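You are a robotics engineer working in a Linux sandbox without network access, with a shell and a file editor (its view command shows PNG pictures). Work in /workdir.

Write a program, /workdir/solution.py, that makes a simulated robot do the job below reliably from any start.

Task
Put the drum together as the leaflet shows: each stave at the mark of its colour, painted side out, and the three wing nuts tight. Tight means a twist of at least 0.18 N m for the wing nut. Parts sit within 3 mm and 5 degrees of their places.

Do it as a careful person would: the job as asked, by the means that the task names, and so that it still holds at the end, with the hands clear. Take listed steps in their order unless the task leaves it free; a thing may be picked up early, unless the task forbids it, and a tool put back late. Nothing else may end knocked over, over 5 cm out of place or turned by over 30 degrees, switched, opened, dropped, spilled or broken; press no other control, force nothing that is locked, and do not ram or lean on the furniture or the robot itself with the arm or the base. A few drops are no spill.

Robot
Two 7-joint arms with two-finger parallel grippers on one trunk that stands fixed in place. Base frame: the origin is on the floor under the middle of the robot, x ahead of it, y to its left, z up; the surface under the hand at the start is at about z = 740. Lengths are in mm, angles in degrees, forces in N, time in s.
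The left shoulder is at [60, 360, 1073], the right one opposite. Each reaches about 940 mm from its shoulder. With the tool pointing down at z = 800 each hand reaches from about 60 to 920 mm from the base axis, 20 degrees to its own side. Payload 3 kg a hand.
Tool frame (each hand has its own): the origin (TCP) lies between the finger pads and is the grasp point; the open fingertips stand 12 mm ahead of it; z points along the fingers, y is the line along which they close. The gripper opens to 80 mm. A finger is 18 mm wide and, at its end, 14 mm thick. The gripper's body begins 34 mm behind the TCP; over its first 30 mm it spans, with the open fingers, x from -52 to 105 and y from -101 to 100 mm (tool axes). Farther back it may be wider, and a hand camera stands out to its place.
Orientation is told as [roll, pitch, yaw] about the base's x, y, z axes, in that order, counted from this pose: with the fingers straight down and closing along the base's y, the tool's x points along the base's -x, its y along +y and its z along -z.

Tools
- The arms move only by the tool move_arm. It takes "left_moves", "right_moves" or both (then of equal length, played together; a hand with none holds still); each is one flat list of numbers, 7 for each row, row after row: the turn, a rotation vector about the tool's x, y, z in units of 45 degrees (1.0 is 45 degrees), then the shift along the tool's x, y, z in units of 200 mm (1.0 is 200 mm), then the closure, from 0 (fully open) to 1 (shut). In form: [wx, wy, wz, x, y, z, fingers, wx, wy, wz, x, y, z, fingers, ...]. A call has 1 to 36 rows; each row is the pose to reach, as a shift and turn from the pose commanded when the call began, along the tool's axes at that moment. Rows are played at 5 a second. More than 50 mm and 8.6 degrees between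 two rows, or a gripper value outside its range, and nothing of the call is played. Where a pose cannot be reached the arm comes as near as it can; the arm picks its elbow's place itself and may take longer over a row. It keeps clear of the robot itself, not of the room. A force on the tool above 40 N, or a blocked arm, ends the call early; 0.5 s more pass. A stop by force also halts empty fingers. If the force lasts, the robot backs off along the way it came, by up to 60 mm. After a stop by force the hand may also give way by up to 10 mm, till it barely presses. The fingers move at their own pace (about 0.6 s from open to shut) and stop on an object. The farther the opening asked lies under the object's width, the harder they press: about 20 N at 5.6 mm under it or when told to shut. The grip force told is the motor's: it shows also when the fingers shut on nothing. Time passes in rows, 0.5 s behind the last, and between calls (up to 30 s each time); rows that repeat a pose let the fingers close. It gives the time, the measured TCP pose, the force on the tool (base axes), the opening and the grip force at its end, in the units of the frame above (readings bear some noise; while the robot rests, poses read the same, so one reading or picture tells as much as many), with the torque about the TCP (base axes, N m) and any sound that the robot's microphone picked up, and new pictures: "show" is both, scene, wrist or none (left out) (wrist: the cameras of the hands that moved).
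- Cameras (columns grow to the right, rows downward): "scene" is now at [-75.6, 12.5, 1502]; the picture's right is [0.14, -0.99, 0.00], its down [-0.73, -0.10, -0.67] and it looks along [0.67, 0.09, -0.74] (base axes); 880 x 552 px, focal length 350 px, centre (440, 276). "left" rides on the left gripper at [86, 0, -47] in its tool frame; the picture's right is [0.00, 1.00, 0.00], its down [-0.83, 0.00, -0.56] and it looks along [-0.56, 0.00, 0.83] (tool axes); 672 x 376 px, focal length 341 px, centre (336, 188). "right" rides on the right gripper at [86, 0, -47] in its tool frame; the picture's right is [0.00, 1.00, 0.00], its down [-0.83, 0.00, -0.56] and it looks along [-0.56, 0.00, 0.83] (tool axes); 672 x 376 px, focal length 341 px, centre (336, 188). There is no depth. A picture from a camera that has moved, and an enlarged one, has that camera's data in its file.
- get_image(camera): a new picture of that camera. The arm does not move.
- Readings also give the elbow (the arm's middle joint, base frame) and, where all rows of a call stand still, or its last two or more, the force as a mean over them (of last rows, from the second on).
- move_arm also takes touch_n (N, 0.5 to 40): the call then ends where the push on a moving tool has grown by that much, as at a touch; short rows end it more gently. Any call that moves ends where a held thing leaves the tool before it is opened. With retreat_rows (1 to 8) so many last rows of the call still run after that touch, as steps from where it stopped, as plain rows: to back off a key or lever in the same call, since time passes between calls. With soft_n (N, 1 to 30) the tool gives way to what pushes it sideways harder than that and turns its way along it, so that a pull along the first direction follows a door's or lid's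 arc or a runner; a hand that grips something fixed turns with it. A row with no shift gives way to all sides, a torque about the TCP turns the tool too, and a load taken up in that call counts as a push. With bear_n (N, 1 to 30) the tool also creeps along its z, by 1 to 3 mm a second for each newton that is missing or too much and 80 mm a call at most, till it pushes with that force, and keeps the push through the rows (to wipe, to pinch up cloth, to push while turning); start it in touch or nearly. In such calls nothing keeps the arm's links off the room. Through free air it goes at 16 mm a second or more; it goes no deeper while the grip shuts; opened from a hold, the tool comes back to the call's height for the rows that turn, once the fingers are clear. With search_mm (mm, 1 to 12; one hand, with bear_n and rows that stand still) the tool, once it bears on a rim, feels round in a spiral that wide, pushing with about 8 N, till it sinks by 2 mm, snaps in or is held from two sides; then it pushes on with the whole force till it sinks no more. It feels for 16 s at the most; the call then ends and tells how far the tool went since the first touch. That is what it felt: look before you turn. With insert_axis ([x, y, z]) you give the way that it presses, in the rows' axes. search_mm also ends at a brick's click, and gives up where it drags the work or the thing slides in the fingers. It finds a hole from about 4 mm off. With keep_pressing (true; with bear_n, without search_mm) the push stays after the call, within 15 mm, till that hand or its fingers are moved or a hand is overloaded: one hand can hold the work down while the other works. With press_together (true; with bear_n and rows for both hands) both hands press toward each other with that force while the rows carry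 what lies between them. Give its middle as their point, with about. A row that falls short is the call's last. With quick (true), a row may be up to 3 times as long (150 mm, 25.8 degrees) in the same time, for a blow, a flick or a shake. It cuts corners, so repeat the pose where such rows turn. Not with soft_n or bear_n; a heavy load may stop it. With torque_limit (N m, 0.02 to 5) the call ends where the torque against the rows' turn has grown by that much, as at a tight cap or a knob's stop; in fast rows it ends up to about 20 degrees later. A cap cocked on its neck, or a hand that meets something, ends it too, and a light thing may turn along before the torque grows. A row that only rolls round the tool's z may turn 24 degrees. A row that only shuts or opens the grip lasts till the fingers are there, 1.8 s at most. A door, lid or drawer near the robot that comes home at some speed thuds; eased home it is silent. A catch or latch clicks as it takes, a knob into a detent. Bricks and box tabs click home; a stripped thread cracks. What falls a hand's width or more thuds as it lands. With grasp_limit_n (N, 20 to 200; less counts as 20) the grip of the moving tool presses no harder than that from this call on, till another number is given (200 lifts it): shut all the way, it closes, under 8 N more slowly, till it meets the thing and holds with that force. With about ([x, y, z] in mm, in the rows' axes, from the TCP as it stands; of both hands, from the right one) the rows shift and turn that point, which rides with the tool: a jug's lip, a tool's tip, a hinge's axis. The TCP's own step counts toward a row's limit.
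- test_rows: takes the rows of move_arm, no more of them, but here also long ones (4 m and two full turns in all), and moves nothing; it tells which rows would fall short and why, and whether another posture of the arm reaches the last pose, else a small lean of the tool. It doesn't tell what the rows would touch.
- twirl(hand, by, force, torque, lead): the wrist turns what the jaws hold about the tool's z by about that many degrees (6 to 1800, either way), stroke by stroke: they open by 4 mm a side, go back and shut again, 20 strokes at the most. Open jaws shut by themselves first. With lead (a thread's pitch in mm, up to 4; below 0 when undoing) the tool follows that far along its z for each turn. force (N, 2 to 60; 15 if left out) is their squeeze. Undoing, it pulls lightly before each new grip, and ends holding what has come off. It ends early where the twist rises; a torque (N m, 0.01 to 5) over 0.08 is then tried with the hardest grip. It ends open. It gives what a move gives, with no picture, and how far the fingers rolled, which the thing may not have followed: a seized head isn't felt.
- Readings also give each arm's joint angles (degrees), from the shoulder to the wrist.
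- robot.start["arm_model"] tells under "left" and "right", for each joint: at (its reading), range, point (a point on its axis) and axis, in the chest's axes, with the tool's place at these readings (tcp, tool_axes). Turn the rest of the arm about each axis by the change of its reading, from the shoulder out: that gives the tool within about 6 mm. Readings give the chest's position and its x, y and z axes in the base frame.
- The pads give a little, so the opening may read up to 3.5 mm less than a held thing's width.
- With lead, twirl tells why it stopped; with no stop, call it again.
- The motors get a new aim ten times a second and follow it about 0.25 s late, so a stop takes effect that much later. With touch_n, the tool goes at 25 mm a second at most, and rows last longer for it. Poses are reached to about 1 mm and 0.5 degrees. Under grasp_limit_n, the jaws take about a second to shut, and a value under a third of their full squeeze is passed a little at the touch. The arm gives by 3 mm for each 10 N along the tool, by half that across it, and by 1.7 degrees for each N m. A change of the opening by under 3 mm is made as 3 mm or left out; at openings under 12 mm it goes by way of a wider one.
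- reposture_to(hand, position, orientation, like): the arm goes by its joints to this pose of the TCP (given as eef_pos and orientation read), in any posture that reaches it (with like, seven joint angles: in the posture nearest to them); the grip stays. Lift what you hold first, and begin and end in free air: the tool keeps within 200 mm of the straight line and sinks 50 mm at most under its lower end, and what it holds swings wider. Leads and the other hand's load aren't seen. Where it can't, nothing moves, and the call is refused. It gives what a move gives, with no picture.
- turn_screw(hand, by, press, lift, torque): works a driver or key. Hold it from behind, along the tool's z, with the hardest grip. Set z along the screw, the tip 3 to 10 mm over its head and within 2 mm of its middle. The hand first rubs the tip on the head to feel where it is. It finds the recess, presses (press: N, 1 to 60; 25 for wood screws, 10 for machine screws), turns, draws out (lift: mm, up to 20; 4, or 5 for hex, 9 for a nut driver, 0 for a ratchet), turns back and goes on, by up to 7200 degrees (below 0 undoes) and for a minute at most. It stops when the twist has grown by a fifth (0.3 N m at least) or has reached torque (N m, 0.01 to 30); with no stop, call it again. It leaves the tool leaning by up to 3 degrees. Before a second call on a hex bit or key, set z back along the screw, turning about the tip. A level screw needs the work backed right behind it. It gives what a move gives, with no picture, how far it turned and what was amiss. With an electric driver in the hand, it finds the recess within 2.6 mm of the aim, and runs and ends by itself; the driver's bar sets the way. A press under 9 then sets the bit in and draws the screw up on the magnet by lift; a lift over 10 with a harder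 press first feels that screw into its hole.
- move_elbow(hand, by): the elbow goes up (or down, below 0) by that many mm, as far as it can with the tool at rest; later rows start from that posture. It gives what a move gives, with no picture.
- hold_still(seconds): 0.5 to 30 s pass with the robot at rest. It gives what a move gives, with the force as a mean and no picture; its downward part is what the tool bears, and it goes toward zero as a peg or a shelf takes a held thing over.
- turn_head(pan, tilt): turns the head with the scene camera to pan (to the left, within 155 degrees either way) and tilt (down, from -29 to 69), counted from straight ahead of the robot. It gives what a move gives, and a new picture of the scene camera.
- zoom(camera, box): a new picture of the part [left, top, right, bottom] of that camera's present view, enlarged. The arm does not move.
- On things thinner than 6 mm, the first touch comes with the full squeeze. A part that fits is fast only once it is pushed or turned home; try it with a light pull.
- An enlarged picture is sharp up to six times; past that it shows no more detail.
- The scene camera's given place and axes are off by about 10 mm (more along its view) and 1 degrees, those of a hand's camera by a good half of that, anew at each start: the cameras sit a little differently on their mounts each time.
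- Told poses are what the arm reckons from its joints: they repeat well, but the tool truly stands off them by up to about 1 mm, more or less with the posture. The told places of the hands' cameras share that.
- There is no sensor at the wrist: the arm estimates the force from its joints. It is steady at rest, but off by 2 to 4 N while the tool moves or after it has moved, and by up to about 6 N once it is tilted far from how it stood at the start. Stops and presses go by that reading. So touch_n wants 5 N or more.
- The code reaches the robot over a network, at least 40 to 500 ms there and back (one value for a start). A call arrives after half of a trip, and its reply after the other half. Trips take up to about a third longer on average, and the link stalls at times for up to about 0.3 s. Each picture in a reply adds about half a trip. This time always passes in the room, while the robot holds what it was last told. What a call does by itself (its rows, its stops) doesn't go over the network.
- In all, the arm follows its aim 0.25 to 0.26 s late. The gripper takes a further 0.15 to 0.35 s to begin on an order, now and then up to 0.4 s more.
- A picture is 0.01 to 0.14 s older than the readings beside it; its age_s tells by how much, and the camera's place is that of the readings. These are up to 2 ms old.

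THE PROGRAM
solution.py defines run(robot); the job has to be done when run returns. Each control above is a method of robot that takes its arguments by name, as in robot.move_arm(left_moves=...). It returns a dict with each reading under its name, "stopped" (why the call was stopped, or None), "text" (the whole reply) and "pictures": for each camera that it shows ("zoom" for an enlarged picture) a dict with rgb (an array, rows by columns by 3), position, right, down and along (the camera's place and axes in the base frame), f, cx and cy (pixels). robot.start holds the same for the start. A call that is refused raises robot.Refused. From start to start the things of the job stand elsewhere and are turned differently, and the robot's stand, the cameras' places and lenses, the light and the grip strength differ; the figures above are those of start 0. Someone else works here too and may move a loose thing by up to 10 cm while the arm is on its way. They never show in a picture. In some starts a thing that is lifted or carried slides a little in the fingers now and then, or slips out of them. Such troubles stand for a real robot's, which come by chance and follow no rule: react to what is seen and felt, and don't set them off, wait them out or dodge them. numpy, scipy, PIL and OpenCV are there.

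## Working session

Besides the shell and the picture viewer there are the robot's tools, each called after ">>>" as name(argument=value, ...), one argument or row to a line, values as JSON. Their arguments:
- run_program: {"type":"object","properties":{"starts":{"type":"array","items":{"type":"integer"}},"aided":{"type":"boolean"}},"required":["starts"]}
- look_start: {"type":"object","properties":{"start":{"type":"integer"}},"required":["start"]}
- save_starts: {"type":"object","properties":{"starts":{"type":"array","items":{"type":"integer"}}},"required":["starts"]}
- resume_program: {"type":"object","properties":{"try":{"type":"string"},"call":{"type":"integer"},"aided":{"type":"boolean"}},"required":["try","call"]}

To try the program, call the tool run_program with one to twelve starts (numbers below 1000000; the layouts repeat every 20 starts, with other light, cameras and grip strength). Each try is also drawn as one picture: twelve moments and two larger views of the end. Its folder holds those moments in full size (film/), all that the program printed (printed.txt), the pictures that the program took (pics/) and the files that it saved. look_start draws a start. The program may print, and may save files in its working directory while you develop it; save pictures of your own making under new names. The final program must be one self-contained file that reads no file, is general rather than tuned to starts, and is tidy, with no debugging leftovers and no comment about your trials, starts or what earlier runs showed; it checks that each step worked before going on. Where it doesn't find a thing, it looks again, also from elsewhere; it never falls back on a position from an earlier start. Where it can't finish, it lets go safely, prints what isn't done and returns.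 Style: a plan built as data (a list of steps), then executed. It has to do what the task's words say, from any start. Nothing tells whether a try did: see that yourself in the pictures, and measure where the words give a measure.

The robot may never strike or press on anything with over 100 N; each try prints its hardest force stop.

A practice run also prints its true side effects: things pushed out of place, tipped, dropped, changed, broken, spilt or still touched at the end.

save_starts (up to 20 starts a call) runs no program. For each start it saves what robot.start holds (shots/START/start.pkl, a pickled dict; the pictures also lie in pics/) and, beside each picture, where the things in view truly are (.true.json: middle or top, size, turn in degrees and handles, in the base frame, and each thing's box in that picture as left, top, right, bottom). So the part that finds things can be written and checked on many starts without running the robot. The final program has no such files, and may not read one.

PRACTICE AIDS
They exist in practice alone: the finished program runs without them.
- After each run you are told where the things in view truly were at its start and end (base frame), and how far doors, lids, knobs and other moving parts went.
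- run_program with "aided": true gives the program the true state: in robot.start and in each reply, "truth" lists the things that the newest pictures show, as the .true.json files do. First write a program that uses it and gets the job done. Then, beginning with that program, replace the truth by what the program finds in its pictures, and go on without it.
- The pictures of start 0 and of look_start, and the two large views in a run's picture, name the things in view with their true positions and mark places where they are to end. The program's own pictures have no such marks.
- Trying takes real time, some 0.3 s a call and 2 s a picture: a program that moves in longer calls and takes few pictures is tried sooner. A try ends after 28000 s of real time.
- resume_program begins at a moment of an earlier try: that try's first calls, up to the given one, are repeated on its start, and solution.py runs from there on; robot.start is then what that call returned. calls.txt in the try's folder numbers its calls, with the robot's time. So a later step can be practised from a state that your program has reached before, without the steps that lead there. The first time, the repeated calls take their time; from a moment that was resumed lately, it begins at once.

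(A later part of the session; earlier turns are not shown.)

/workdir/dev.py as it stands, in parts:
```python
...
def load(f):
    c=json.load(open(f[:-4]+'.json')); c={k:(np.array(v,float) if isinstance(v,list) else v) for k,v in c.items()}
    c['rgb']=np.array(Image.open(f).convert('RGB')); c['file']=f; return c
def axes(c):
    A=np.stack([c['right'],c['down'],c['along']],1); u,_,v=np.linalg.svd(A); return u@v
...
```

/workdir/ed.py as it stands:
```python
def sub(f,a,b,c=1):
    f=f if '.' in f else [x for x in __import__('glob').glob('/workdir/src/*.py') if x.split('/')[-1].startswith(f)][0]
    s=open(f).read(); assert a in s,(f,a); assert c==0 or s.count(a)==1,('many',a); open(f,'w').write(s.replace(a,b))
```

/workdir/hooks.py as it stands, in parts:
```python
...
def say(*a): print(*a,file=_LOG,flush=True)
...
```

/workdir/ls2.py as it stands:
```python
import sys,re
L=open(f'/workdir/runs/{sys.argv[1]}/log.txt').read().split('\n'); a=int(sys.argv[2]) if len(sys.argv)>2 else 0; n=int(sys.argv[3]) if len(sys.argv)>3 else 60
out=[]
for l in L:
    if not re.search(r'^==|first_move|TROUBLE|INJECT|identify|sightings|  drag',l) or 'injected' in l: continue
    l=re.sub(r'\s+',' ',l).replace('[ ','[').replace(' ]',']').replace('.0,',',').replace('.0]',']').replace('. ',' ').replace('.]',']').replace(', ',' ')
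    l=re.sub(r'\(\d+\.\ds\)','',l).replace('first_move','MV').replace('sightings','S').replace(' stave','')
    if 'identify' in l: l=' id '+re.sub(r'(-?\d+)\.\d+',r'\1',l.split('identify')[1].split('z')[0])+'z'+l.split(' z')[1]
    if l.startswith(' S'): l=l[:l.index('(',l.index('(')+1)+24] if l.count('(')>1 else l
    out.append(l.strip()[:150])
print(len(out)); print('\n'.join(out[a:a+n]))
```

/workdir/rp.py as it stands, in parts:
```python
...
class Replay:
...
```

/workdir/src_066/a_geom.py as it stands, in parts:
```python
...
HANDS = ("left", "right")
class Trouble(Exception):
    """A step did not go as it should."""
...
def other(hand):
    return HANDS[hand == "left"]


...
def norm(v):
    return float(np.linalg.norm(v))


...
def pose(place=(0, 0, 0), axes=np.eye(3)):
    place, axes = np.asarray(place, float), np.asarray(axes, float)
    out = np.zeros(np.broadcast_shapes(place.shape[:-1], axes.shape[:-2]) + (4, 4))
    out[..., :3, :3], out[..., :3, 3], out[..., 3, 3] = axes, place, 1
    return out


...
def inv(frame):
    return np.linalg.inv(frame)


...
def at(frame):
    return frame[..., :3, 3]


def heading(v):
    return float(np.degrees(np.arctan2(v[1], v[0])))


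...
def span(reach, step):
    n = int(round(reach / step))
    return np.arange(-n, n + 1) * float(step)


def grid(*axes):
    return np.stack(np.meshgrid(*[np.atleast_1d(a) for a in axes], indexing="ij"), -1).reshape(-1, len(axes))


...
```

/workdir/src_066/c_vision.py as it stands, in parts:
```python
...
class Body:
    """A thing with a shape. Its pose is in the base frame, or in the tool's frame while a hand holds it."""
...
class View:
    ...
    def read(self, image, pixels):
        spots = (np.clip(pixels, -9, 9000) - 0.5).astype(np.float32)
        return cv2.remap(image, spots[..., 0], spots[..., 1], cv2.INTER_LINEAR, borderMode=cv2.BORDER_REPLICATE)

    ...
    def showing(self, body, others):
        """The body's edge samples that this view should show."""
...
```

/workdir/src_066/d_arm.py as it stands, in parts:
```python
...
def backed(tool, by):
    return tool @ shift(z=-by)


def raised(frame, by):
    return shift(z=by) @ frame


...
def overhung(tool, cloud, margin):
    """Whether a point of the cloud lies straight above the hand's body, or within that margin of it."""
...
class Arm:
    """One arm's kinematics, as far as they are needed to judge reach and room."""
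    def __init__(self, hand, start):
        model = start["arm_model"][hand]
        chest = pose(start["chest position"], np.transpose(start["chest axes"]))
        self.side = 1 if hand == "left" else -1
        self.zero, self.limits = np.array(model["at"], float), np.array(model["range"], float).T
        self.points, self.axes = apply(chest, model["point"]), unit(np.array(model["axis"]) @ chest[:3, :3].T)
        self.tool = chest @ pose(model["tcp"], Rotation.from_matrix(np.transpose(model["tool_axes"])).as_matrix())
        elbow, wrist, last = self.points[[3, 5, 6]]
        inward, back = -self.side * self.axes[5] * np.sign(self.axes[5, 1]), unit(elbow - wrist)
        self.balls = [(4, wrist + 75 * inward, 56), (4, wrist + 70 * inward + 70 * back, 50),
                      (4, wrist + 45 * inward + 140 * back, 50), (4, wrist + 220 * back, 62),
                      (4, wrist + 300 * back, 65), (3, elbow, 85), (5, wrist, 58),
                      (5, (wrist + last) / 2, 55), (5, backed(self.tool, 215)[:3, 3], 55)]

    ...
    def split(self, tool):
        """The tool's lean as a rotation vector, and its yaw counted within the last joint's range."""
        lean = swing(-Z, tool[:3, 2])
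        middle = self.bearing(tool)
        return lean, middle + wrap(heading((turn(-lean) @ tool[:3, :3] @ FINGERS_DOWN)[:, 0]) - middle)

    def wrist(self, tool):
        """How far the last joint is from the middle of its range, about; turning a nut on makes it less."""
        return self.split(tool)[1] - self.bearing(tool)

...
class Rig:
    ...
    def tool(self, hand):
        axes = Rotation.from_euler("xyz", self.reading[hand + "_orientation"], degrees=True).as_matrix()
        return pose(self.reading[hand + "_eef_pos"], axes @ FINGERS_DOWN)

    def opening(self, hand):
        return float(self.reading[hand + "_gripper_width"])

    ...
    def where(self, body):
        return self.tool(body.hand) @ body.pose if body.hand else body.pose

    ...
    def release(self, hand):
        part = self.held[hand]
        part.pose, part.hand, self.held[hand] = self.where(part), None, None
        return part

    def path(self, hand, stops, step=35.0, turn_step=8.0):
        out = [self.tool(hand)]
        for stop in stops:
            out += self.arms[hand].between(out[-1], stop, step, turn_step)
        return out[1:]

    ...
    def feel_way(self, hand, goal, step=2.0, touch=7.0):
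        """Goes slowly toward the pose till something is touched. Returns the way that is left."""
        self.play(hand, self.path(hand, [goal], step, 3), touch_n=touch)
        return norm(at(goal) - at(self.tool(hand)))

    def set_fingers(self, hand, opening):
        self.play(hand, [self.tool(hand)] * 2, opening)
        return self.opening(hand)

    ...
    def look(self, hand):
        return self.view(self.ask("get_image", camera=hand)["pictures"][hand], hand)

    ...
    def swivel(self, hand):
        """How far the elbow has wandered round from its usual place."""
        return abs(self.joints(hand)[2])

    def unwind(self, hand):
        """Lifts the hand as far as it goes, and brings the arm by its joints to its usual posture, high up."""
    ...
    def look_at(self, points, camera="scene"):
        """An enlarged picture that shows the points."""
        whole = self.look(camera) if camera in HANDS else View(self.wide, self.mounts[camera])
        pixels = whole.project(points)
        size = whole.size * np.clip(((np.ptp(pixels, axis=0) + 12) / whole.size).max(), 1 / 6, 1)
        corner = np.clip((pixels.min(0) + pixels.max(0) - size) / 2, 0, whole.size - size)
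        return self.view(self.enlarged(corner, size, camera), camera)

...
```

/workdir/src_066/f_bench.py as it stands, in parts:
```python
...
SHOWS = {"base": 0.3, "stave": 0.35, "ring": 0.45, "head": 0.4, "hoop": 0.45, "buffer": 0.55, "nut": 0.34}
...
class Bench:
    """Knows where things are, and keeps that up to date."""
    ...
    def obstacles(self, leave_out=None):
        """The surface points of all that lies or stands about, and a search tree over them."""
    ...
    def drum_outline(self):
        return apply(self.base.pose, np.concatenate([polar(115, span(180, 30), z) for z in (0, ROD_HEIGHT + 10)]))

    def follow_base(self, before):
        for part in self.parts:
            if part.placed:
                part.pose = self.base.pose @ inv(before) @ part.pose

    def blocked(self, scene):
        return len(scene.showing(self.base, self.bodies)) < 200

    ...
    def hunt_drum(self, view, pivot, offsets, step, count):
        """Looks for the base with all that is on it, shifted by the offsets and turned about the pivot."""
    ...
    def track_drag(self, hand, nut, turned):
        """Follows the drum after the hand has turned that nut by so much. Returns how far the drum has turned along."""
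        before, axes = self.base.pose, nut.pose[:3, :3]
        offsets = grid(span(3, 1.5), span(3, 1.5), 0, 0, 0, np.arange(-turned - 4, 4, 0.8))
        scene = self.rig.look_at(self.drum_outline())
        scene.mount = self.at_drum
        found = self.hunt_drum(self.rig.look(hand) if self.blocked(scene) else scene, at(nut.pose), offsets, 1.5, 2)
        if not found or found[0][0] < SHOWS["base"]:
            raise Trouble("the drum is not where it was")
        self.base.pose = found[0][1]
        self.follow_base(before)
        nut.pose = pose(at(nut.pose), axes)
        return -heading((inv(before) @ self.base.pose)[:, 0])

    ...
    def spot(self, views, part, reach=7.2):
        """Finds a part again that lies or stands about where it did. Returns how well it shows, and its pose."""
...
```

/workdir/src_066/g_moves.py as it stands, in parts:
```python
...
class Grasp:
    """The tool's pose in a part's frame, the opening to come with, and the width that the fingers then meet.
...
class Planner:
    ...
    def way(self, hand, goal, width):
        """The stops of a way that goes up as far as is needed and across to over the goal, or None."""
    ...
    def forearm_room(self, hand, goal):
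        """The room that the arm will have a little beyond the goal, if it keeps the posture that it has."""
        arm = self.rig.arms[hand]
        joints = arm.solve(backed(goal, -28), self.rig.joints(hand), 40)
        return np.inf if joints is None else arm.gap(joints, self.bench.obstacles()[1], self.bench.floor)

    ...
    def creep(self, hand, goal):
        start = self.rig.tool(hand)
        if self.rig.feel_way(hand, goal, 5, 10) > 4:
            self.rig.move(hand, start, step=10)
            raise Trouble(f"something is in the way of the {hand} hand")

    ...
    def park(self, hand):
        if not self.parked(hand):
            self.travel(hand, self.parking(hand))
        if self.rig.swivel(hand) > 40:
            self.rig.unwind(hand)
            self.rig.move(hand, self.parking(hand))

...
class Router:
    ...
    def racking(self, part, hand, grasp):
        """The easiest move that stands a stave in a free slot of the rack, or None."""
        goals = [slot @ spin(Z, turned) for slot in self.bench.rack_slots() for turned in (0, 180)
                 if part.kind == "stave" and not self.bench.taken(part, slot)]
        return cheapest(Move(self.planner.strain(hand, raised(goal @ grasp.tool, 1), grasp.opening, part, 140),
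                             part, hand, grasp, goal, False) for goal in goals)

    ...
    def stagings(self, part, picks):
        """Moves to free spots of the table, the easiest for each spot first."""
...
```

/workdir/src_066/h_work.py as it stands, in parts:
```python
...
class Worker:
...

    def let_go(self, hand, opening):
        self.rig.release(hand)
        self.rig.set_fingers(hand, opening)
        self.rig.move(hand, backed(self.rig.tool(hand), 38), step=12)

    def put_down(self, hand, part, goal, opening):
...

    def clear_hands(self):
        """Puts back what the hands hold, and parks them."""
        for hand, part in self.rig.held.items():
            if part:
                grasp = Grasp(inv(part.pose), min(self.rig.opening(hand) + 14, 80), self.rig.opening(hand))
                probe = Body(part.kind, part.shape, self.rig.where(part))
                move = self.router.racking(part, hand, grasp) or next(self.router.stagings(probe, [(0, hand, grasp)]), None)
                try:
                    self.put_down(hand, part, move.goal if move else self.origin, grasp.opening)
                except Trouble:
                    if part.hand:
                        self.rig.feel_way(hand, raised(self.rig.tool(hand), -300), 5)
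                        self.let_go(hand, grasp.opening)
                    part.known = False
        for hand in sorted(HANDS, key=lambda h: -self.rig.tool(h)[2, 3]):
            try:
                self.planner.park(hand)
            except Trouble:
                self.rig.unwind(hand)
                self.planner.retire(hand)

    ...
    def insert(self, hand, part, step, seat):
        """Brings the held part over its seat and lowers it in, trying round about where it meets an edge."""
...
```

```bash
cd /workdir && cat ed.py && cat build.py && cat hooks.py | head -150 && cat rp.py
```

```text
def sub(f,a,b,c=1):
    f=f if '.' in f else [x for x in __import__('glob').glob('/workdir/src/*.py') if x.split('/')[-1].startswith(f)][0]
    s=open(f).read(); assert a in s,(f,a); assert c==0 or s.count(a)==1,('many',a); open(f,'w').write(s.replace(a,b))
"""build.py [final] | [stop=N] [state=file] [patch=file]"""
import sys,glob,base64
A=dict(a.split('=',1) if '=' in a else (a,1) for a in sys.argv[1:])
s=''.join(open(f).read() for f in sorted(glob.glob('/workdir/src/*.py')))
if 'final' not in A:
    st=base64.b64encode(open(A['state'],'rb').read()).decode() if 'state' in A else ''
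    s+=f"\nFIRST={int(A['state'][-8:-4]) if 'state' in A else 0}\nDROPS={A.get('drops',0)}\nFAIL1={A.get('fail1',0)}\nTIMES={A.get('times',1)}\nDROPMAX={A.get('rows',30)}\nDROPP={A.get('p',1)}\nDROPKIND={A.get('kinds','stave').split(',')}\nSTOP={A.get('stop',99)}\nSTATE={st!r}\nPATCH={open(A['patch']).read() if 'patch' in A else ''!r}\n"+open('/workdir/hooks.py').read()
open('/workdir/solution.py','w').write(s); compile(s,'solution.py','exec'); print(len(s.split('\n')),'lines')


# ======== development hooks
import pickle as _pk, zlib as _z, time as _t, traceback as _tb, base64 as _b64, io as _io
np.set_printoptions(precision=2,suppress=True,linewidth=200)
_LOG=open('log.txt','w') if not globals().get('OFFLINE') else __import__('sys').stdout
np.set_printoptions(legacy='1.25')
def say(*a): print(*a,file=_LOG,flush=True)
def _six(T): return np.r_[at(T),turn_of(T)]
def _strip(o):
    if isinstance(o,dict): return {k:(('crc',_z.crc32(np.ascontiguousarray(v).tobytes())) if k=='rgb' else _strip(v)) for k,v in o.items()}
    return o
class _Rec:
    def __init__(s,robot): s.robot=robot; s.start=robot.start; s.Refused=robot.Refused; s.n=FIRST; s.f=open('calls.pkl','wb'); _pk.dump(dict(_strip(robot.start),first=FIRST),s.f)
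    def __getattr__(s,name):
        def call(**k):
            s.n+=1
            try: r=getattr(s.robot,name)(**k)
            except s.robot.Refused as e:
                _pk.dump((name,k,str(e)),s.f); s.f.flush(); say('#',s.n,name,'REFUSED',e); raise
            _pk.dump((name,k,_strip(r)),s.f); s.f.flush()
            if name=='move_arm':
                h='left' if 'left_moves' in k else 'right'
                ex=[x for x in r['text'].split('\n') if not any(q in x for q in('clock','_eef_pos','_orientation','_contact_f','_moment','_gripper_','_joint an','_elbow','chest ','head pan','joints allow','stops so far','_mean force'))]
                say('  #',s.n,h[0],len(k[h+'_moves'])//7,{a:b for a,b in k.items() if 'moves' not in a} or '','t',r['clock'],r[h+'_eef_pos'],r[h+'_orientation'],'F',r[h+'_contact_force'],'M',r[h+'_moment'],'w',r[h+'_gripper_width'],r[h+'_gripper_force'],ex or '')
            return r
        return call
_SHAPES={k:v for k,v in globals().items() if isinstance(v,Shape)}
_CLS={k:v for k,v in globals().items() if isinstance(v,type)}
class _P(_pk.Pickler):
    def persistent_id(s,o):
        if isinstance(o,Shape):
            for k,v in _SHAPES.items():
                if v is o: return 'S'+k
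        if isinstance(o,type) and _CLS.get(o.__name__) is o and o.__name__ not in('cKDTree','Rotation'): return 'C'+o.__name__
        if hasattr(o,'Refused') and not isinstance(o,type): return 'R'
def _dump(w):
    w.bench.crowd=(None,None,None); w.rig.wide=dict(w.rig.wide); rgb=w.rig.wide['rgb']; w.rig.wide['rgb']=np.shape(rgb)
    rd=w.rig.reading; w.rig.reading={k:v for k,v in rd.items() if k not in('pictures','truth')}
    f=_io.BytesIO(); _P(f).dump(w); w.rig.wide['rgb']=rgb; return _z.compress(f.getvalue())
def _undump(data,robot):
    class U(_pk.Unpickler):
        def persistent_load(s,k): return robot if k=='R' else (_SHAPES if k[0]=='S' else _CLS)[k[1:]]
    w=U(_io.BytesIO(_z.decompress(data))).load(); w.rig.wide['rgb']=np.zeros(w.rig.wide['rgb'],np.uint8); return w
def _wrap(cls,name,after=None,before=None):
    f=getattr(cls,name)
    def g(s,*a,**k):
        pre=before(s,*a,**k) if before else None; t=_t.process_time()
        r=f(s,*a,**k)
        if after: say(' ',name,*after(s,r,pre,*a,**k),'(%.1fs)'%(_t.process_time()-t))
        return r
    setattr(cls,name,g)
def _before_do(s,step):
    i=s.plan.index(step); n=getattr(s.rig.robot,'n',0); say('== step',i,step.name,'call',n,'t',s.rig.reading['clock'])
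    if not globals().get('OFFLINE'): open('state_%02d_%04d.bin'%(i,n),'wb').write(_dump(s))
    if i>=STOP: raise SystemExit
_wrap(Worker,'do',before=_before_do)
def _before_survey(s):
    n=getattr(s.rig.robot,'n',0); say('== survey call',n,'t',s.rig.reading['clock'])
    if not globals().get('OFFLINE'): s.surveying=True; open('state_99_%04d.bin'%n,'wb').write(_dump(s)); s.surveying=False
_wrap(Worker,'survey',lambda s,r,p:(''.join('+' if x.done else '-' for x in s.plan),[b.name for b in s.bench.missing()]),_before_survey)
_wrap(Router,'first_move',lambda s,r,p,*a:(r.part.name,_six(r.part.pose).round(),round(r.cost,2),r.hand,'grasp',_six(r.grasp.tool@spin(Y,180)).round(),'seat' if r.seats else ('stage',_six(r.goal).round().tolist()),'PASS' if r.second else ''))
_wrap(Bench,'calibrate',lambda s,r,p,h,v:(h,_six(s.rig.mounts[h].pose),'base',_six(s.base.pose),[round(support([x],s.base,[]),2) for x in v],[round(support([x],x.fingers[HANDS.index(h)],[]),2) for x in v]))
_wrap(Bench,'take_stock',lambda s,r,p,*a:(_six(s.rig.mounts['scene'].pose),s.marks,[(b.name,at(b.pose).round().tolist()) for b in s.bodies if b.kind!='stave']))
_wrap(Bench,'find_missing',lambda s,r,p,*a:([(b.name,_six(b.pose).round().tolist() if b.known else None) for b in p],),lambda s,*a:[b for b in s.parts if not b.known])
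_wrap(Bench,'track_base',lambda s,r,p,sc,cl=None:(_six(s.base.pose),'sup',[round(support([v],s.base,s.bodies),2) for v in(sc,cl) if v],'scene off',_six(inv(pose(middle_of(s.base)))@sc.pose@inv(sc.told@s.rig.mounts['scene'].pose)@pose(middle_of(s.base)))))
_wrap(Bench,'track_held',lambda s,r,p,v,part:(round(r,2),[round(support([x],part,s.bodies),2) for x in v],'moved',_six(part.pose@inv(p))),lambda s,v,part:part.pose)
_wrap(Bench,'spot',lambda s,r,p,v,part,*a:(part.name,round(r[0],2),'at',at(r[1]),'moved',at(r[1])-at(p),turn_of(r[1]@inv(p))),lambda s,v,part,*a:part.pose)
_wrap(Worker,'pull_tight',lambda s,r,p,h,nut,*a:(h,r,_six(nut.pose),'idle',np.median(s.idle[h]).round(2)))
_wrap(Bench,'track_drag',lambda s,r,p,*a:(round(r,2),_six(s.base.pose)))
_wrap(Bench,'track_rack',lambda s,r,p,v:(_six(s.rack.pose),_six(p)),lambda s,v:s.rack.pose)
_wrap(Bench,'review',lambda s,r,p,v,parts:([b.name for b in parts if not b.known],))
_wrap(Bench,'sightings',lambda s,r,p,v,part,fl,area:(part.kind,len(v),'area',np.mean(area,0).round(),[(round(q,2),middle_of(part,f).round().tolist()) for q,f in r[:4]]))
_fr=Planner.forearm_room
def _fr2(s,*a):
    r=_fr(s,*a)
    if r<30: say('  forearm_room',round(r,1))
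    return r
Planner.forearm_room=_fr2
_wrap(Worker,'tow',lambda s,r,p,m:(_six(m.part.pose),))
_wrap(Worker,'drag',lambda s,r,p,m:(_six(m.part.pose),))
_wrap(Bench,'identify',lambda s,r,p,v,kind,f:(kind,_six(f),'z',f[:3,2],'y',f[:3,1]))
_T=Trouble.__init__
def _ti(s,*a): _T(s,*a); say('!! TROUBLE',*a)
Trouble.__init__=_ti
_run=run
if globals().get('DROPS'):
    _play=Rig.play; _rng=None; _left={}; _count=[0]
    def _play2(s,hand,path,opening=None,**o):
        global _rng
        if _rng is None: _rng=np.random.default_rng(int(s.reading['clock']*977+s.robot.start['left_eef_pos'][0]*31+DROPS))
        part=s.held[hand]
        if part and part.kind in DROPKIND and len(path)>2 and opening is None:
            if part not in _left: _left[part]=int(_rng.integers(8,DROPMAX)) if _rng.random()<DROPP else 1e9
            if _left[part]<len(path):
                k=int(_left[part]); _count.append(part); _left[part]=int(_rng.integers(8,DROPMAX)) if _count.count(part)<TIMES else 1e9; aim=s.tool(hand); o.pop('touch_n',0)
                rows=[float(v) for i,f in enumerate(path[:k+2][:36]) for v in (*turn_of(inv(aim)@f)/45,*at(inv(aim)@f)/200,1.0 if i<min(k,34) else 1-(s.grip[hand]+8)/80)]
                s.ask('move_arm',**{hand+'_moves':rows}); s.closure[hand]=rows[-1]; s.release(hand).known=False
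                say('INJECT',at(s.tool(hand))); s.slips+=1; raise Trouble('injected drop')
            _left[part]-=len(path)
        return _play(s,hand,path,opening,**o)
    Rig.play=_play2
if globals().get('FAIL1'):
    _ex=Worker.explore; _n1=[0]
    def _ex2(s):
        _ex(s); _n1[0]+=1
        if _n1[0]==1: raise Trouble('forced second look')
    Worker.explore=_ex2
@contextlib.contextmanager
def reported():
    try: yield
    except Trouble as t: print(t)
    except (ValueError,IndexError) as t: say('!! TROUBLE BUG',_tb.format_exc()); print('BUG',repr(t))
def _replan(w):
    w.rig.__dict__.setdefault('slips',0)
    w.__dict__.setdefault('idle',dict(left=[],right=[]))
    w.bench.__dict__.setdefault('ghosts',[]); w.__dict__.setdefault('origin',None); w.planner.__dict__.setdefault('tried',[]); w.bench.__dict__.setdefault('at_drum',w.rig.mounts['scene'])
    w.plan+=make_plan(w.bench.marks)[len(w.plan):]; w.router=Router(w.planner)
    for a,b in zip(w.plan,make_plan(w.bench.marks)): a.__dict__={**b.__dict__,**{k:v for k,v in a.__dict__.items() if k in('part','done')}}
    for p in w.bench.parts: p.__dict__.setdefault('covered',p.placed and p.kind!=[s.kind for s in w.plan if s.done][-1])
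    for a in w.plan:
        if a.done and a.kind=='buffer': a.part.pose=w.bench.base.pose@a.seat
def run(robot):
    rec=_Rec(robot)
    try:
        if STATE:
            w=_undump(_b64.b64decode(STATE),rec); w.rig.reading=robot.start; w.router=Router(w.planner); _replan(w); exec(PATCH,dict(globals(),w=w)); w.bench.__dict__.setdefault('ghosts',[]); w.__dict__.setdefault('origin',None); getattr(w,'surveying',False) and w.survey(); w.carry_out(); w.clear_hands(); print([s.name for s in w.plan if not s.done])
        else: _run(rec)
    except SystemExit: pass
    except Exception: say(_tb.format_exc()); print(_tb.format_exc()[-120:])
    say('cpu',_t.process_time())
_wrap(Bench,'review_drum',lambda s,r,p,v:(r,[(b.name[:6],b.known,round(support(v,b,s.bodies),2)) for b in s.parts if b.placed and not b.covered]))
"""offline replay: from rp import *; R=Replay(run); w=R.worker(step) ..."""
OFFLINE=True; STOP=99; STATE=''; PATCH=''
exec(open('/workdir/dv.py').read())
exec(open('/workdir/hooks.py').read())
import zlib
class End(Exception): pass
class Replay:
    class Refused(Exception): pass
    def __init__(s,run):
        s.run=run if run.startswith('/') else '/workdir/runs/'+run; s.calls=[]
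        with open(s.run+'/calls.pkl','rb') as f:
            s._start=pickle.load(f)
            while True:
                try: s.calls.append(pickle.load(f))
                except Exception: break
        s.files=sorted(glob.glob(s.run+'/pics/*.png')); s.crc={}; s.n=0; s.i=0
        c=s.run+'/crc.pkl'
        if os.path.exists(c): s.crc=pickle.load(open(c,'rb'))
        else:
            for f in s.files: s.crc[zlib.crc32(np.ascontiguousarray(np.array(Image.open(f).convert('RGB'))).tobytes())]=f
            pickle.dump(s.crc,open(c,'wb'))
        s.start=s.fill(s._start); s.n=s._start.get('first',0); s.calls=[('none',{},s._start)]*s.n+s.calls
    def fill(s,o):
        if isinstance(o,dict): return {k:((np.array(Image.open(s.crc[v[1]]).convert('RGB')) if v[1] in s.crc else np.zeros((552,880,3),np.uint8)) if k=='rgb' else s.fill(v)) for k,v in o.items()}
        return o
    def __getattr__(s,name):
        if name.startswith('_'): raise AttributeError(name)
        def call(**k):
            if s.n>=len(s.calls): raise End('no more calls')
            nm,kk,r=s.calls[s.n]
            if nm!=name: raise End(f'call {s.n+1} differs: {nm} vs {name}')
            s.n+=1
            if isinstance(r,str): raise s.Refused(r)
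            return s.fill(r)
        return call
    def states(s): return sorted(os.path.basename(f) for f in glob.glob(s.run+'/state_*.bin'))
    def worker(s,name):
        f=sorted(glob.glob(s.run+f'/state_{name}*.bin'))[0]; w=_undump(open(f,'rb').read(),s); s.n=int(f[-8:-4]); _replan(w); w.rig.reading=s.reading(s.n); return w
    def reading(s,n):
        while n>0 and (isinstance(s.calls[n-1][2],str) or 'left_eef_pos' not in s.calls[n-1][2]): n-=1
        return s.calls[n-1][2] if n else s.start
    def view(s,w,n):
        """the picture of call n, with the worker's mounts"""
        nm,k,r=s.calls[n-1]; w.rig.reading=s.reading(n); r=s.fill(r); cam=list(r['pictures'])[0]
        return w.rig.view(r['pictures'][cam],k['camera'] if cam=='zoom' else cam)
    def mosaic(s,w,n):
        """the overview whose first tile is call n"""
        tiles=[]; m=n
        while m<=len(s.calls) and s.calls[m-1][0]=='zoom' and abs(np.diff(s.calls[m-1][1]['box'][::2])[0]-220)<1e-6: tiles.append(s.calls[m-1]); m+=1
        ys=sorted({t[1]['box'][1] for t in tiles}); rows=[[s.fill(t[2])['pictures']['zoom'] for t in tiles if t[1]['box'][1]==y] for y in ys]
        w.rig.reading=s.reading(n)
        return w.rig.view(dict(rows[0][0],rgb=np.vstack([np.hstack([t['rgb'] for t in r]) for r in rows])),'scene')
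    def list(s,a=0,b=9999):
        print(' '.join(f"{i+1}:{c[1].get('camera','')[:1].upper() if c[0]=='get_image' else 'Z' if c[1]['camera']=='scene' else 'z'}" for i,c in enumerate(s.calls) if c[0] in('zoom','get_image') and a<=i+1<=b))
def tile(ims,cols,wh=(400,300)):
    out=[]
    for im in ims:
        k=min(wh[0]/im.shape[1],wh[1]/im.shape[0]); im=cv2.resize(im,None,fx=k,fy=k,interpolation=cv2.INTER_AREA)[:wh[1],:wh[0]]
        out.append(np.pad(im,((0,wh[1]-im.shape[0]),(0,wh[0]-im.shape[1]),(0,0))))
    out+=[0*out[0]]*(-len(out)%cols)
    Image.fromarray(np.vstack([np.hstack(out[i:i+cols]) for i in range(0,len(out),cols)])).save('/workdir/v/a.png')
```

```bash
cd /workdir && python ls2.py 067_start166 | tail -22 | cut -c1-220; ls runs/067_start166/*.bin | tail -8; cat t84.py
```

```text
!! TROUBLE the hoop slipped from the fingers
== survey call 296 t 532.6
S hoop 3 area [580 155] [(0.2 [434 388 810]) (0.22 [482 388 765]) (0.
S hoop 3 area [483 411] [(0.71 [484 424 749])]
id  hoop [483 423 740 -0 0 30] z [0 0 1] y [-0.51 0.86 -0]
== step 11 hoop call 316 t 578.2
MV hoop [484 424 740 -0 0 31] 0.81 left grasp [-82 0 19 -0 -0 -90] seat
== step 12 buffer call 340 t 625.0
MV buffer [369 -99 739 -0 -1 4] 0.65 left grasp [0 -0 14 -1 1 -124] seat
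MV buffer [485 -177 739 -0 -0 45] 0.69 left grasp [0 -0 14 0 -0 165] seat
== step 13 buffer call 365 t 680.0
MV buffer [530 -175 739 -0 -0 33] 0.68 left grasp [0 -0 14 0 -0 177] seat
== step 14 buffer call 385 t 718.9
MV buffer [331 -11 750 68 70 -68] 2.52 right grasp [-6 0 6 -166 0 69] ('stage' [430 -82 755 106 109 -33])
MV buffer [438 -27 738 -0 -0 178] 0.58 right grasp [0 0 15 0 -0 -88] seat
== step 15 nut call 412 t 768.9
MV nut [594 -174 739 0 0 7] 1.09 left grasp [-0 0 19 -0 1 180] seat
== step 16 nut call 438 t 821.7
MV nut [661 -203 748 -126 2 127] 2.19 right grasp [-6 0 15 -117 0 137] ('stage' [467 -101 744 14 32 -45])
MV nut [470 -105 740 0 0 -46] 0.73 left grasp [-0 0 19 -0 -0 0] seat
== step 17 nut call 483 t 919.3
MV nut [755 -193 748 120 13 -121] 2.08 right grasp [-7 0 16 -103 0 148] ('stage' [486 -107 744 10 33 -32])
runs/067_start166/state_19_0694.bin
runs/067_start166/state_99_0296.bin
runs/067_start166/state_99_0706.bin
runs/067_start166/state_99_0716.bin
runs/067_start166/state_99_0725.bin
runs/067_start166/state_99_0734.bin
runs/067_start166/state_99_0743.bin
runs/067_start166/state_99_0752.bin
from rp import *
R=Replay('067_start166')
w=R.worker('99_0706')
ims=[]
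for c in 687,693,699,706:
    v=R.view(w,c); arm=w.rig.arms['left']; j=w.rig.joints('left'); print(j, w.rig.reading['left_elbow'])
    im=np.ascontiguousarray(R.fill(R.calls[c-1][2])['pictures']['zoom']['rgb']).copy()
    im=cv2.copyMakeBorder(im,300,0,400,0,cv2.BORDER_CONSTANT)
    cs,rs=arm.spheres(j); cam=at(v.pose)
    for p,r in zip(cs,rs):
        d=unit(p-cam); a=unit(np.cross(d,Z)); b=np.cross(d,a); t=np.linspace(0,6.3,60)[:,None]
        px=v.project(p+r*(a*np.cos(t)+b*np.sin(t)))+[400,300]
        cv2.polylines(im,[px.astype(np.int32)],True,(255,0,0),3)
    ims.append(im)
tile(ims,2,(700,470))
```

```bash
cd /workdir && cp -r src src_067 && python - <<'E'
from ed import sub
sub('h_','''    def let_go(self, hand, opening):
        self.rig.release(hand)
''','''    def let_go(self, hand, opening):
        if self.rig.held[hand]:
            self.rig.release(hand)
''')
sub('h_','''    def clear_hands(self):
        """Puts back what the hands hold, and parks them."""
        for hand, part in self.rig.held.items():
            if part:
                grasp = Grasp(inv(part.pose), min(self.rig.opening(hand) + 14, 80), self.rig.opening(hand))
                probe = Body(part.kind, part.shape, self.rig.where(part))
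                move = self.router.racking(part, hand, grasp) or next(self.router.stagings(probe, [(0, hand, grasp)]), None)
                try:
                    self.put_down(hand, part, move.goal if move else self.origin, grasp.opening)
                except Trouble:
                    if part.hand:
                        self.rig.feel_way(hand, raised(self.rig.tool(hand), -300), 5)
                        self.let_go(hand, grasp.opening)
                    part.known = False
''','''    def put_back(self, hand, part):
        """Brings a held part to the rack or to a free spot."""
        grasp = Grasp(inv(part.pose), min(self.rig.opening(hand) + 14, 80), self.rig.opening(hand))
        probe = Body(part.kind, part.shape, self.rig.where(part))
        move = self.router.racking(part, hand, grasp) or next(self.router.stagings(probe, [(0, hand, grasp)]), None)
        try:
            self.put_down(hand, part, move.goal if move else self.origin, grasp.opening)
        except Trouble:
            part.known = False

    def clear_hands(self):
        """Puts back what the hands hold, and parks them. Whatever else the fingers are shut on is let go where it is borne."""
        rig = self.rig
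        for hand in HANDS:
            if rig.held[hand]:
                self.put_back(hand, rig.held[hand])
            if rig.closure[hand] == 1 and (width := rig.set_fingers(hand, 0)) > 3:
                rig.feel_way(hand, raised(rig.tool(hand), -300), 5)
                self.let_go(hand, min(width + (14 if rig.held[hand] else 36), 80))
''')
sub('h_','''        for hand in sorted(HANDS, key=lambda h: -self.rig.tool(h)[2, 3]):
            try:
                self.planner.park(hand)
            except Trouble:
                self.rig.unwind(hand)
''','''        for hand in sorted(HANDS, key=lambda h: -rig.tool(h)[2, 3]):
            try:
                self.planner.park(hand)
            except Trouble:
                rig.unwind(hand)
''')
sub('d_','''(4, wrist + 300 * back, 65), (3, elbow, 85), (5, wrist, 58),
                      (5, (wrist + last) / 2, 55), (5, backed(self.tool, 215)[:3, 3], 55)]''',
'''(4, wrist + 300 * back, 65), (3, elbow, 85), (3, elbow + 65 * self.axes[3], 62),
                      (3, elbow - 65 * self.axes[3], 62), (5, wrist, 58), (5, (wrist + last) / 2, 55),
                      (5, backed(self.tool, 215)[:3, 3], 55)]''')
sub('f_','''        found = self.hunt_drum(self.rig.look(hand) if self.blocked(scene) else scene, at(nut.pose), offsets, 1.5, 2)
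        if not found or found[0][0] < SHOWS["base"]:
''','''        found = [] if self.blocked(scene) else self.hunt_drum(scene, at(nut.pose), offsets, 1.5, 2)
        if not found or found[0][0] < SHOWS["base"]:
            found = self.hunt_drum(self.rig.look(hand), at(nut.pose), offsets, 1.5, 2)
        if not found or found[0][0] < SHOWS["base"]:
''')
E
grep -n "j3\|joint" runs/067_start166/log.txt | head -3; python - <<'E'
import sys; sys.path.insert(0,'/workdir')
from rp import *
R=Replay('067_start166')
last=None
for i,c in enumerate(R.calls):
    if isinstance(c[2],dict) and 'left_joint angles' in c[2] and i>520 and i<712:
        j=c[2]['left_joint angles']
        if last is None or abs(j[2]-last[2])>6:
            print(i+1,c[0],np.round(j),c[2]['left_eef_pos'],c[2]['left_orientation']); last=j
E
```

```text
522 move_arm [-75. -34.  34. 141.  19.  68. -53.] [379.5, 599.9, 1100.3] [0.3, 0.1, -0.1]
640 move_arm [-111.  -32.  116.   90.   29.   77.  -26.] [677.4, 156.4, 1100.3] [0.1, 0.3, -26.9]
645 move_arm [-114.  -40.  123.  101.   38.   61.  -32.] [677.1, 157.0, 949.8] [-0.4, 0.2, -27.0]
646 move_arm [-108.  -47.  114.  100.   47.   66.   32.] [677.0, 156.3, 950.4] [0.2, 0.1, 41.5]
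649 move_arm [-132.  -29.  146.  103.   19.   54. -208.] [676.4, 157.3, 949.0] [0.0, 0.0, 146.4]
652 move_arm [-111.  -44.  118.  100.   44.   64.  -40.] [677.2, 157.6, 949.2] [-0.3, 0.0, -32.7]
655 move_arm [-133.  -29.  148.  102.   18.   54. -207.] [677.0, 156.3, 949.1] [-0.2, 0.0, 145.9]
658 move_arm [-110.  -44.  118.  100.   43.   64.  -40.] [676.8, 156.7, 949.6] [0.2, 0.1, -33.2]
661 move_arm [-133.  -29.  148.  102.   18.   54. -207.] [677.5, 155.5, 948.4] [0.0, -0.2, 145.8]
664 move_arm [-111.  -44.  118.  100.   43.   63.  -40.] [678.6, 154.6, 948.0] [0.3, -0.1, -33.7]
667 move_arm [-133.  -29.  148.  102.   19.   55. -207.] [678.1, 155.1, 948.5] [0.2, -0.4, 146.6]
670 move_arm [-111.  -44.  118.  100.   44.   64.  -40.] [679.0, 154.6, 949.0] [-0.3, -0.1, -32.1]
673 move_arm [-133.  -29.  148.  102.   18.   54. -208.] [678.0, 155.7, 947.1] [-0.1, -0.2, 145.5]
676 move_arm [-111.  -45.  118.  100.   44.   64.  -40.] [679.0, 155.0, 946.8] [0.0, 0.0, -32.9]
679 move_arm [-133.  -30.  148.  101.   19.   55. -207.] [678.7, 154.2, 946.9] [-0.2, -0.4, 145.8]
682 move_arm [-111.  -44.  118.  100.   44.   64.  -40.] [679.2, 153.1, 947.4] [0.1, 0.0, -32.5]
685 move_arm [-133.  -30.  148.  102.   19.   54. -207.] [678.9, 154.5, 946.5] [-0.2, -0.2, 146.0]
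688 move_arm [-111.  -45.  118.   99.   44.   64.  -40.] [680.4, 153.8, 947.3] [0.0, 0.1, -32.7]
691 move_arm [-128.  -31.  141.  102.   23.   55. -170.] [678.4, 154.8, 945.9] [-0.1, 0.1, -173.8]
694 move_arm [-113.  -38.  121.   98.   36.   66.  -64.] [681.7, 153.9, 987.4] [-0.2, -0.1, -60.8]
695 move_arm [-80. -35.  38. 141.  22.  70. -56.] [379.8, 599.8, 1100.5] [0.0, -0.2, -0.1]
696 move_arm [-113.  -32.  117.   88.   29.   78.  -60.] [680.9, 154.1, 1099.3] [-0.5, 0.2, -61.3]
701 move_arm [-115.  -40.  125.  100.   37.   61.  -66.] [679.8, 153.7, 945.3] [-0.2, 0.4, -61.8]
703 move_arm [-109.  -48.  115.   99.   47.   66.   -2.] [679.4, 153.6, 945.1] [0.2, 0.1, 6.7]
707 move_arm [-77. -34.  36. 141.  20.  69. -54.] [380.8, 600.7, 1099.2] [-0.3, 0.1, -0.1]
```

```bash
cd /workdir && python - <<'E'
import sys,glob,pickle,numpy as np
for run in sorted(glob.glob('runs/067_*')+glob.glob('runs/06[456]_*')):
    calls=[]
    try: f=open(run+'/calls.pkl','rb')
    except: continue
    pickle.load(f)
    while True:
        try: calls.append(pickle.load(f))
        except Exception: break
    out=[]
    for h,s in (('left',1),('right',-1)):
        pk=[];mx=0
        for c in calls:
            r=c[2]
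            if isinstance(r,dict) and h+'_eef_pos' in r:
                j=r[h+'_joint angles']; mx=max(mx,abs(j[2]))
                if np.linalg.norm(np.array(r[h+'_eef_pos'])-[380,600*s,1100])<10 and (not pk or abs(pk[-1]-j[2])>2): pk.append(round(j[2]))
        out.append(f"{h[0]} max {mx:.0f} park {pk[:14]}")
    print(run[5:],*out, sum(c[0]=='reposture_to' for c in calls))
E
```

```text
064_start158 l max 20 park [-20] r max 27 park [-26] 0
065_start158 l max 58 park [-5, -8, -24, -41, 6, -15, -32, -48, 5, -13, -21, -6] r max 57 park [-26, -21, -40, -26, -38, 40, -26, -23, -57, -26] 5
066_start155 l max 44 park [-19, -42, -20, -44, -20] r max 58 park [-37, -33] 2
067_start160 l max 132 park [5, -11, -27, -52, 3, -1, -18, 9, 42, 4, 125, 4, 18] r max 144 park [-25, -14, -45, -23, -25, -45, -24, -144, -24, -33, 42, -23] 7
067_start161 l max 138 park [-20, -24, 4, -11, -26, -40, -45, -19, -28, -14, -6, 30, 126, -19] r max 145 park [-38, -27, -24, -39, -21, -37, -142, -33] 4
067_start162 l max 65 park [-20, -4, -7, -18, -1, 33, -10, -38, -57, -20, -47, -19, -46, -20] r max 74 park [-26, -15, -2, -18, -58, -24, -20, -38, -28, -46, -24] 5
067_start163 l max 48 park [-22, -30, -37, -6] r max 145 park [-25, -14, -25, -145, -23] 1
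067_start164 l max 19 park [-19, -10, -17] r max 117 park [-25, -12, -30, -57, -24, -54, -24] 2
067_start165 l max 58 park [-22, -16, -4, -34, -57, -21, -45, -21, -45, -22, -51, -21, -48, -21] r max 75 park [-20, -8, -33, -45, -21, -45, -21, -44, -21, -2, -34, -56, -21, -34] 26
067_start166 l max 148 park [-17, 2, -14, 10, 34, 38, 36] r max 54 park [-35, -21, -36, -14, -39, -35] 0
067_start167 l max 45 park [-20, -5, -16, 21] r max 51 park [-23, -13, -51, -22] 1
067_start168 l max 61 park [-22, -4, 46, -21, 9] r max 143 park [-23, -12, -17, -143, -22, -28] 2
067_start169 l max 132 park [-24, -3, 125, -19, 1] r max 120 park [-25, -12, -18, -30, -14] 2
```

```bash
cd /workdir && python - <<'E'
from ed import sub
sub('g_','''    def travel(self, hand, goal, opening=None):
        """Goes up, across, and down to the pose, slowly where the hand passes close to something."""
        rig, width, step = self.rig, max(self.rig.opening(hand), opening or 0), 30 if self.rig.held[hand] else 40
        stops = self.way(hand, goal, width)
''','''    def cross(self, hand, goal, opening, step):
        """Goes up and across to over the pose. Returns where it ends."""
        rig, width = self.rig, max(self.rig.opening(hand), opening or 0)
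        stops = self.way(hand, goal, width)
''')
sub('g_','''        leaving, coming = (overhung(frame, self.bench.obstacles()[0], 12) for frame in (rig.tool(hand), goal))
        if leaving:
            self.creep(hand, stops[0])
        rig.move(hand, *stops, opening=opening, step=step)
        if self.forearm_room(hand, goal) < 3:
            raise Trouble(f"there is no room for the {hand} forearm")
        if coming:
            self.creep(hand, goal)
        elif abs(goal - stops[-1]).max() > 0.1:
''','''        if overhung(rig.tool(hand), self.bench.obstacles()[0], 12):
            self.creep(hand, stops[0])
        rig.move(hand, *stops, opening=opening, step=step)
        return stops[-1]

    def travel(self, hand, goal, opening=None):
        """Goes up, across, and down to the pose, slowly where the hand passes close to something."""
        rig, step = self.rig, 30 if self.rig.held[hand] else 40
        top = self.cross(hand, goal, opening, step)
        if rig.swivel(hand) > 70 and not rig.held[hand]:
            rig.unwind(hand)
            top = self.cross(hand, goal, opening, step)
        if self.forearm_room(hand, goal) < 3:
            raise Trouble(f"there is no room for the {hand} forearm")
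        if overhung(goal, self.bench.obstacles()[0], 12):
            self.creep(hand, goal)
        elif abs(goal - top).max() > 0.1:
''')
sub('g_','''        """Makes room for that hand, and sets its posture right if need be."""
        self.park(other(hand))
        if self.rig.swivel(hand) > 70:
            self.park(hand)
''','''        """Makes room for that hand."""
        self.park(other(hand))
''')
E
cat > p4.py <<'E'
w.rig.arms={h:Arm(h,w.rig.robot.start) for h in HANDS} if 'arm_model' in w.rig.robot.start else w.rig.arms
_hd=Bench.hunt_drum
def _td(self, hand, nut, turned):
    before, axes = self.base.pose, nut.pose[:3, :3]
    offsets = grid(span(3, 1.5), span(3, 1.5), 0, 0, 0, np.arange(-turned - 4, 4, 0.8))
    scene = self.rig.look_at(self.drum_outline())
    scene.mount = self.at_drum
    a = self.hunt_drum(scene, at(nut.pose), offsets, 1.5, 2)
    found = self.hunt_drum(self.rig.look(hand), at(nut.pose), offsets, 1.5, 2)
    say('  CMP',len(scene.showing(self.base,self.bodies)),[(round(f[0][0],2),round(-heading((inv(before)@f[0][1])[:,0]),2),at(f[0][1]).round(1)[:2]) for f in (a,found) if f], 'wrist',round(self.rig.arms[hand].wrist(self.rig.tool(hand))))
    if a and a[0][0]>0.4: found=a
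    self.base.pose = found[0][1]
    self.follow_base(before)
    nut.pose = pose(at(nut.pose), axes)
    return -heading((inv(before) @ self.base.pose)[:, 0])
Bench.track_drag=_td
E
python build.py state=runs/067_start166/state_19_0694.bin patch=p4.py; python - <<'E'
import sys; sys.path.insert(0,'/workdir')
from rp import *
R=Replay('067_start166'); print('arm_model' in R.start, 'arm_model' in R.calls[693][2])
E
```

```text
2911 lines
True False
```

```bash
cd /workdir && python - <<'E'
s=open('p4.py').read().split('\n')
s[0]="for a in w.rig.arms.values(): a.balls+=[(3,a.points[3]+k*65*a.axes[3],62) for k in (1,-1)]"
open('p4.py','w').write('\n'.join(s))
E
python build.py state=runs/067_start166/state_19_0694.bin patch=p4.py
```

```text
2911 lines
```

>>> resume_program(
  try="runs/067_start166",
  call=694,
)

```text
start 166: the program ran to its end; ended at 1996 s after 399 calls; force stops 0; side effects: none; picture: runs/068_start166/film.png
truly, at the start (base frame, mm): drum base middle [594.0, 155.0, 840.0], turned -90.0 degrees; red stave middle [630.0, 485.0, 814.0], turned -99.0 degrees; white stave middle [662.0, 400.0, 814.0], turned -99.0 degrees; blue stave middle [695.0, 316.0, 814.0], turned -99.0 degrees; red stave middle [650.0, 323.0, 814.0], turned -99.0 degrees; white stave middle [720.0, 470.0, 814.0], turned -99.0 degrees; blue stave middle [617.0, 408.0, 814.0], turned -99.0 degrees; red stave middle [708.0, 393.0, 814.0], turned -99.0 degrees; white stave middle [604.0, 331.0, 814.0], turned -99.0 degrees; blue stave middle [675.0, 477.0, 814.0], turned -99.0 degrees; bearing ring middle [481.0, -42.0, 750.0], turned -90.0 degrees; drum head middle [675.0, -50.0, 751.0], turned -90.0 degrees; tension hoop middle [494.0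, 417.0, 748.0], turned -60.0 degrees; buffer middle [368.0, -99.0, 746.0], turned -19.0 degrees; buffer middle [529.0, -174.0, 746.0], turned -11.0 degrees; buffer middle [485.0, -177.0, 746.0], turned 71.0 degrees
truly, at the end (base frame, mm): drum base middle [603.0, 164.0, 840.0], turned -114.0 degrees; red stave middle [642.0, 208.0, 820.0], turned 127.0 degrees; white stave middle [528.0, 152.0, 820.0], turned -74.0 degrees; blue stave middle [561.0, 227.0, 820.0], turned -153.0 degrees; red stave middle [597.0, 105.0, 820.0], turned 6.0 degrees; blue stave middle [555.0, 116.0, 820.0], turned -34.0 degrees; red stave middle [531.0, 195.0, 820.0], turned -114.0 degrees; white stave middle [605.0, 232.0, 820.0], turned 166.0 degrees; bearing ring middle [590.0, 169.0, 889.0], turned -143.0 degrees; drum head middle [592.0, 169.0, 905.0], turned -160.0 degrees; tension hoop middle [602.0, 165.0, 911.0], turned -114.0 degrees; buffer middle [510.0, 112.0, 925.0], turned -67.0 degrees; buffer middle [580.0, 269.0, 925.0], turned 56.0 degrees; buffer middle [681.0, 131.0, 925.0], turned 101.0 degrees; wing nut middle [681.0, 130.0, 943.0], turned -54.0 degrees; wing nut middle [579.0, 268.0, 943.0], turned 126.0 degrees
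[]
```

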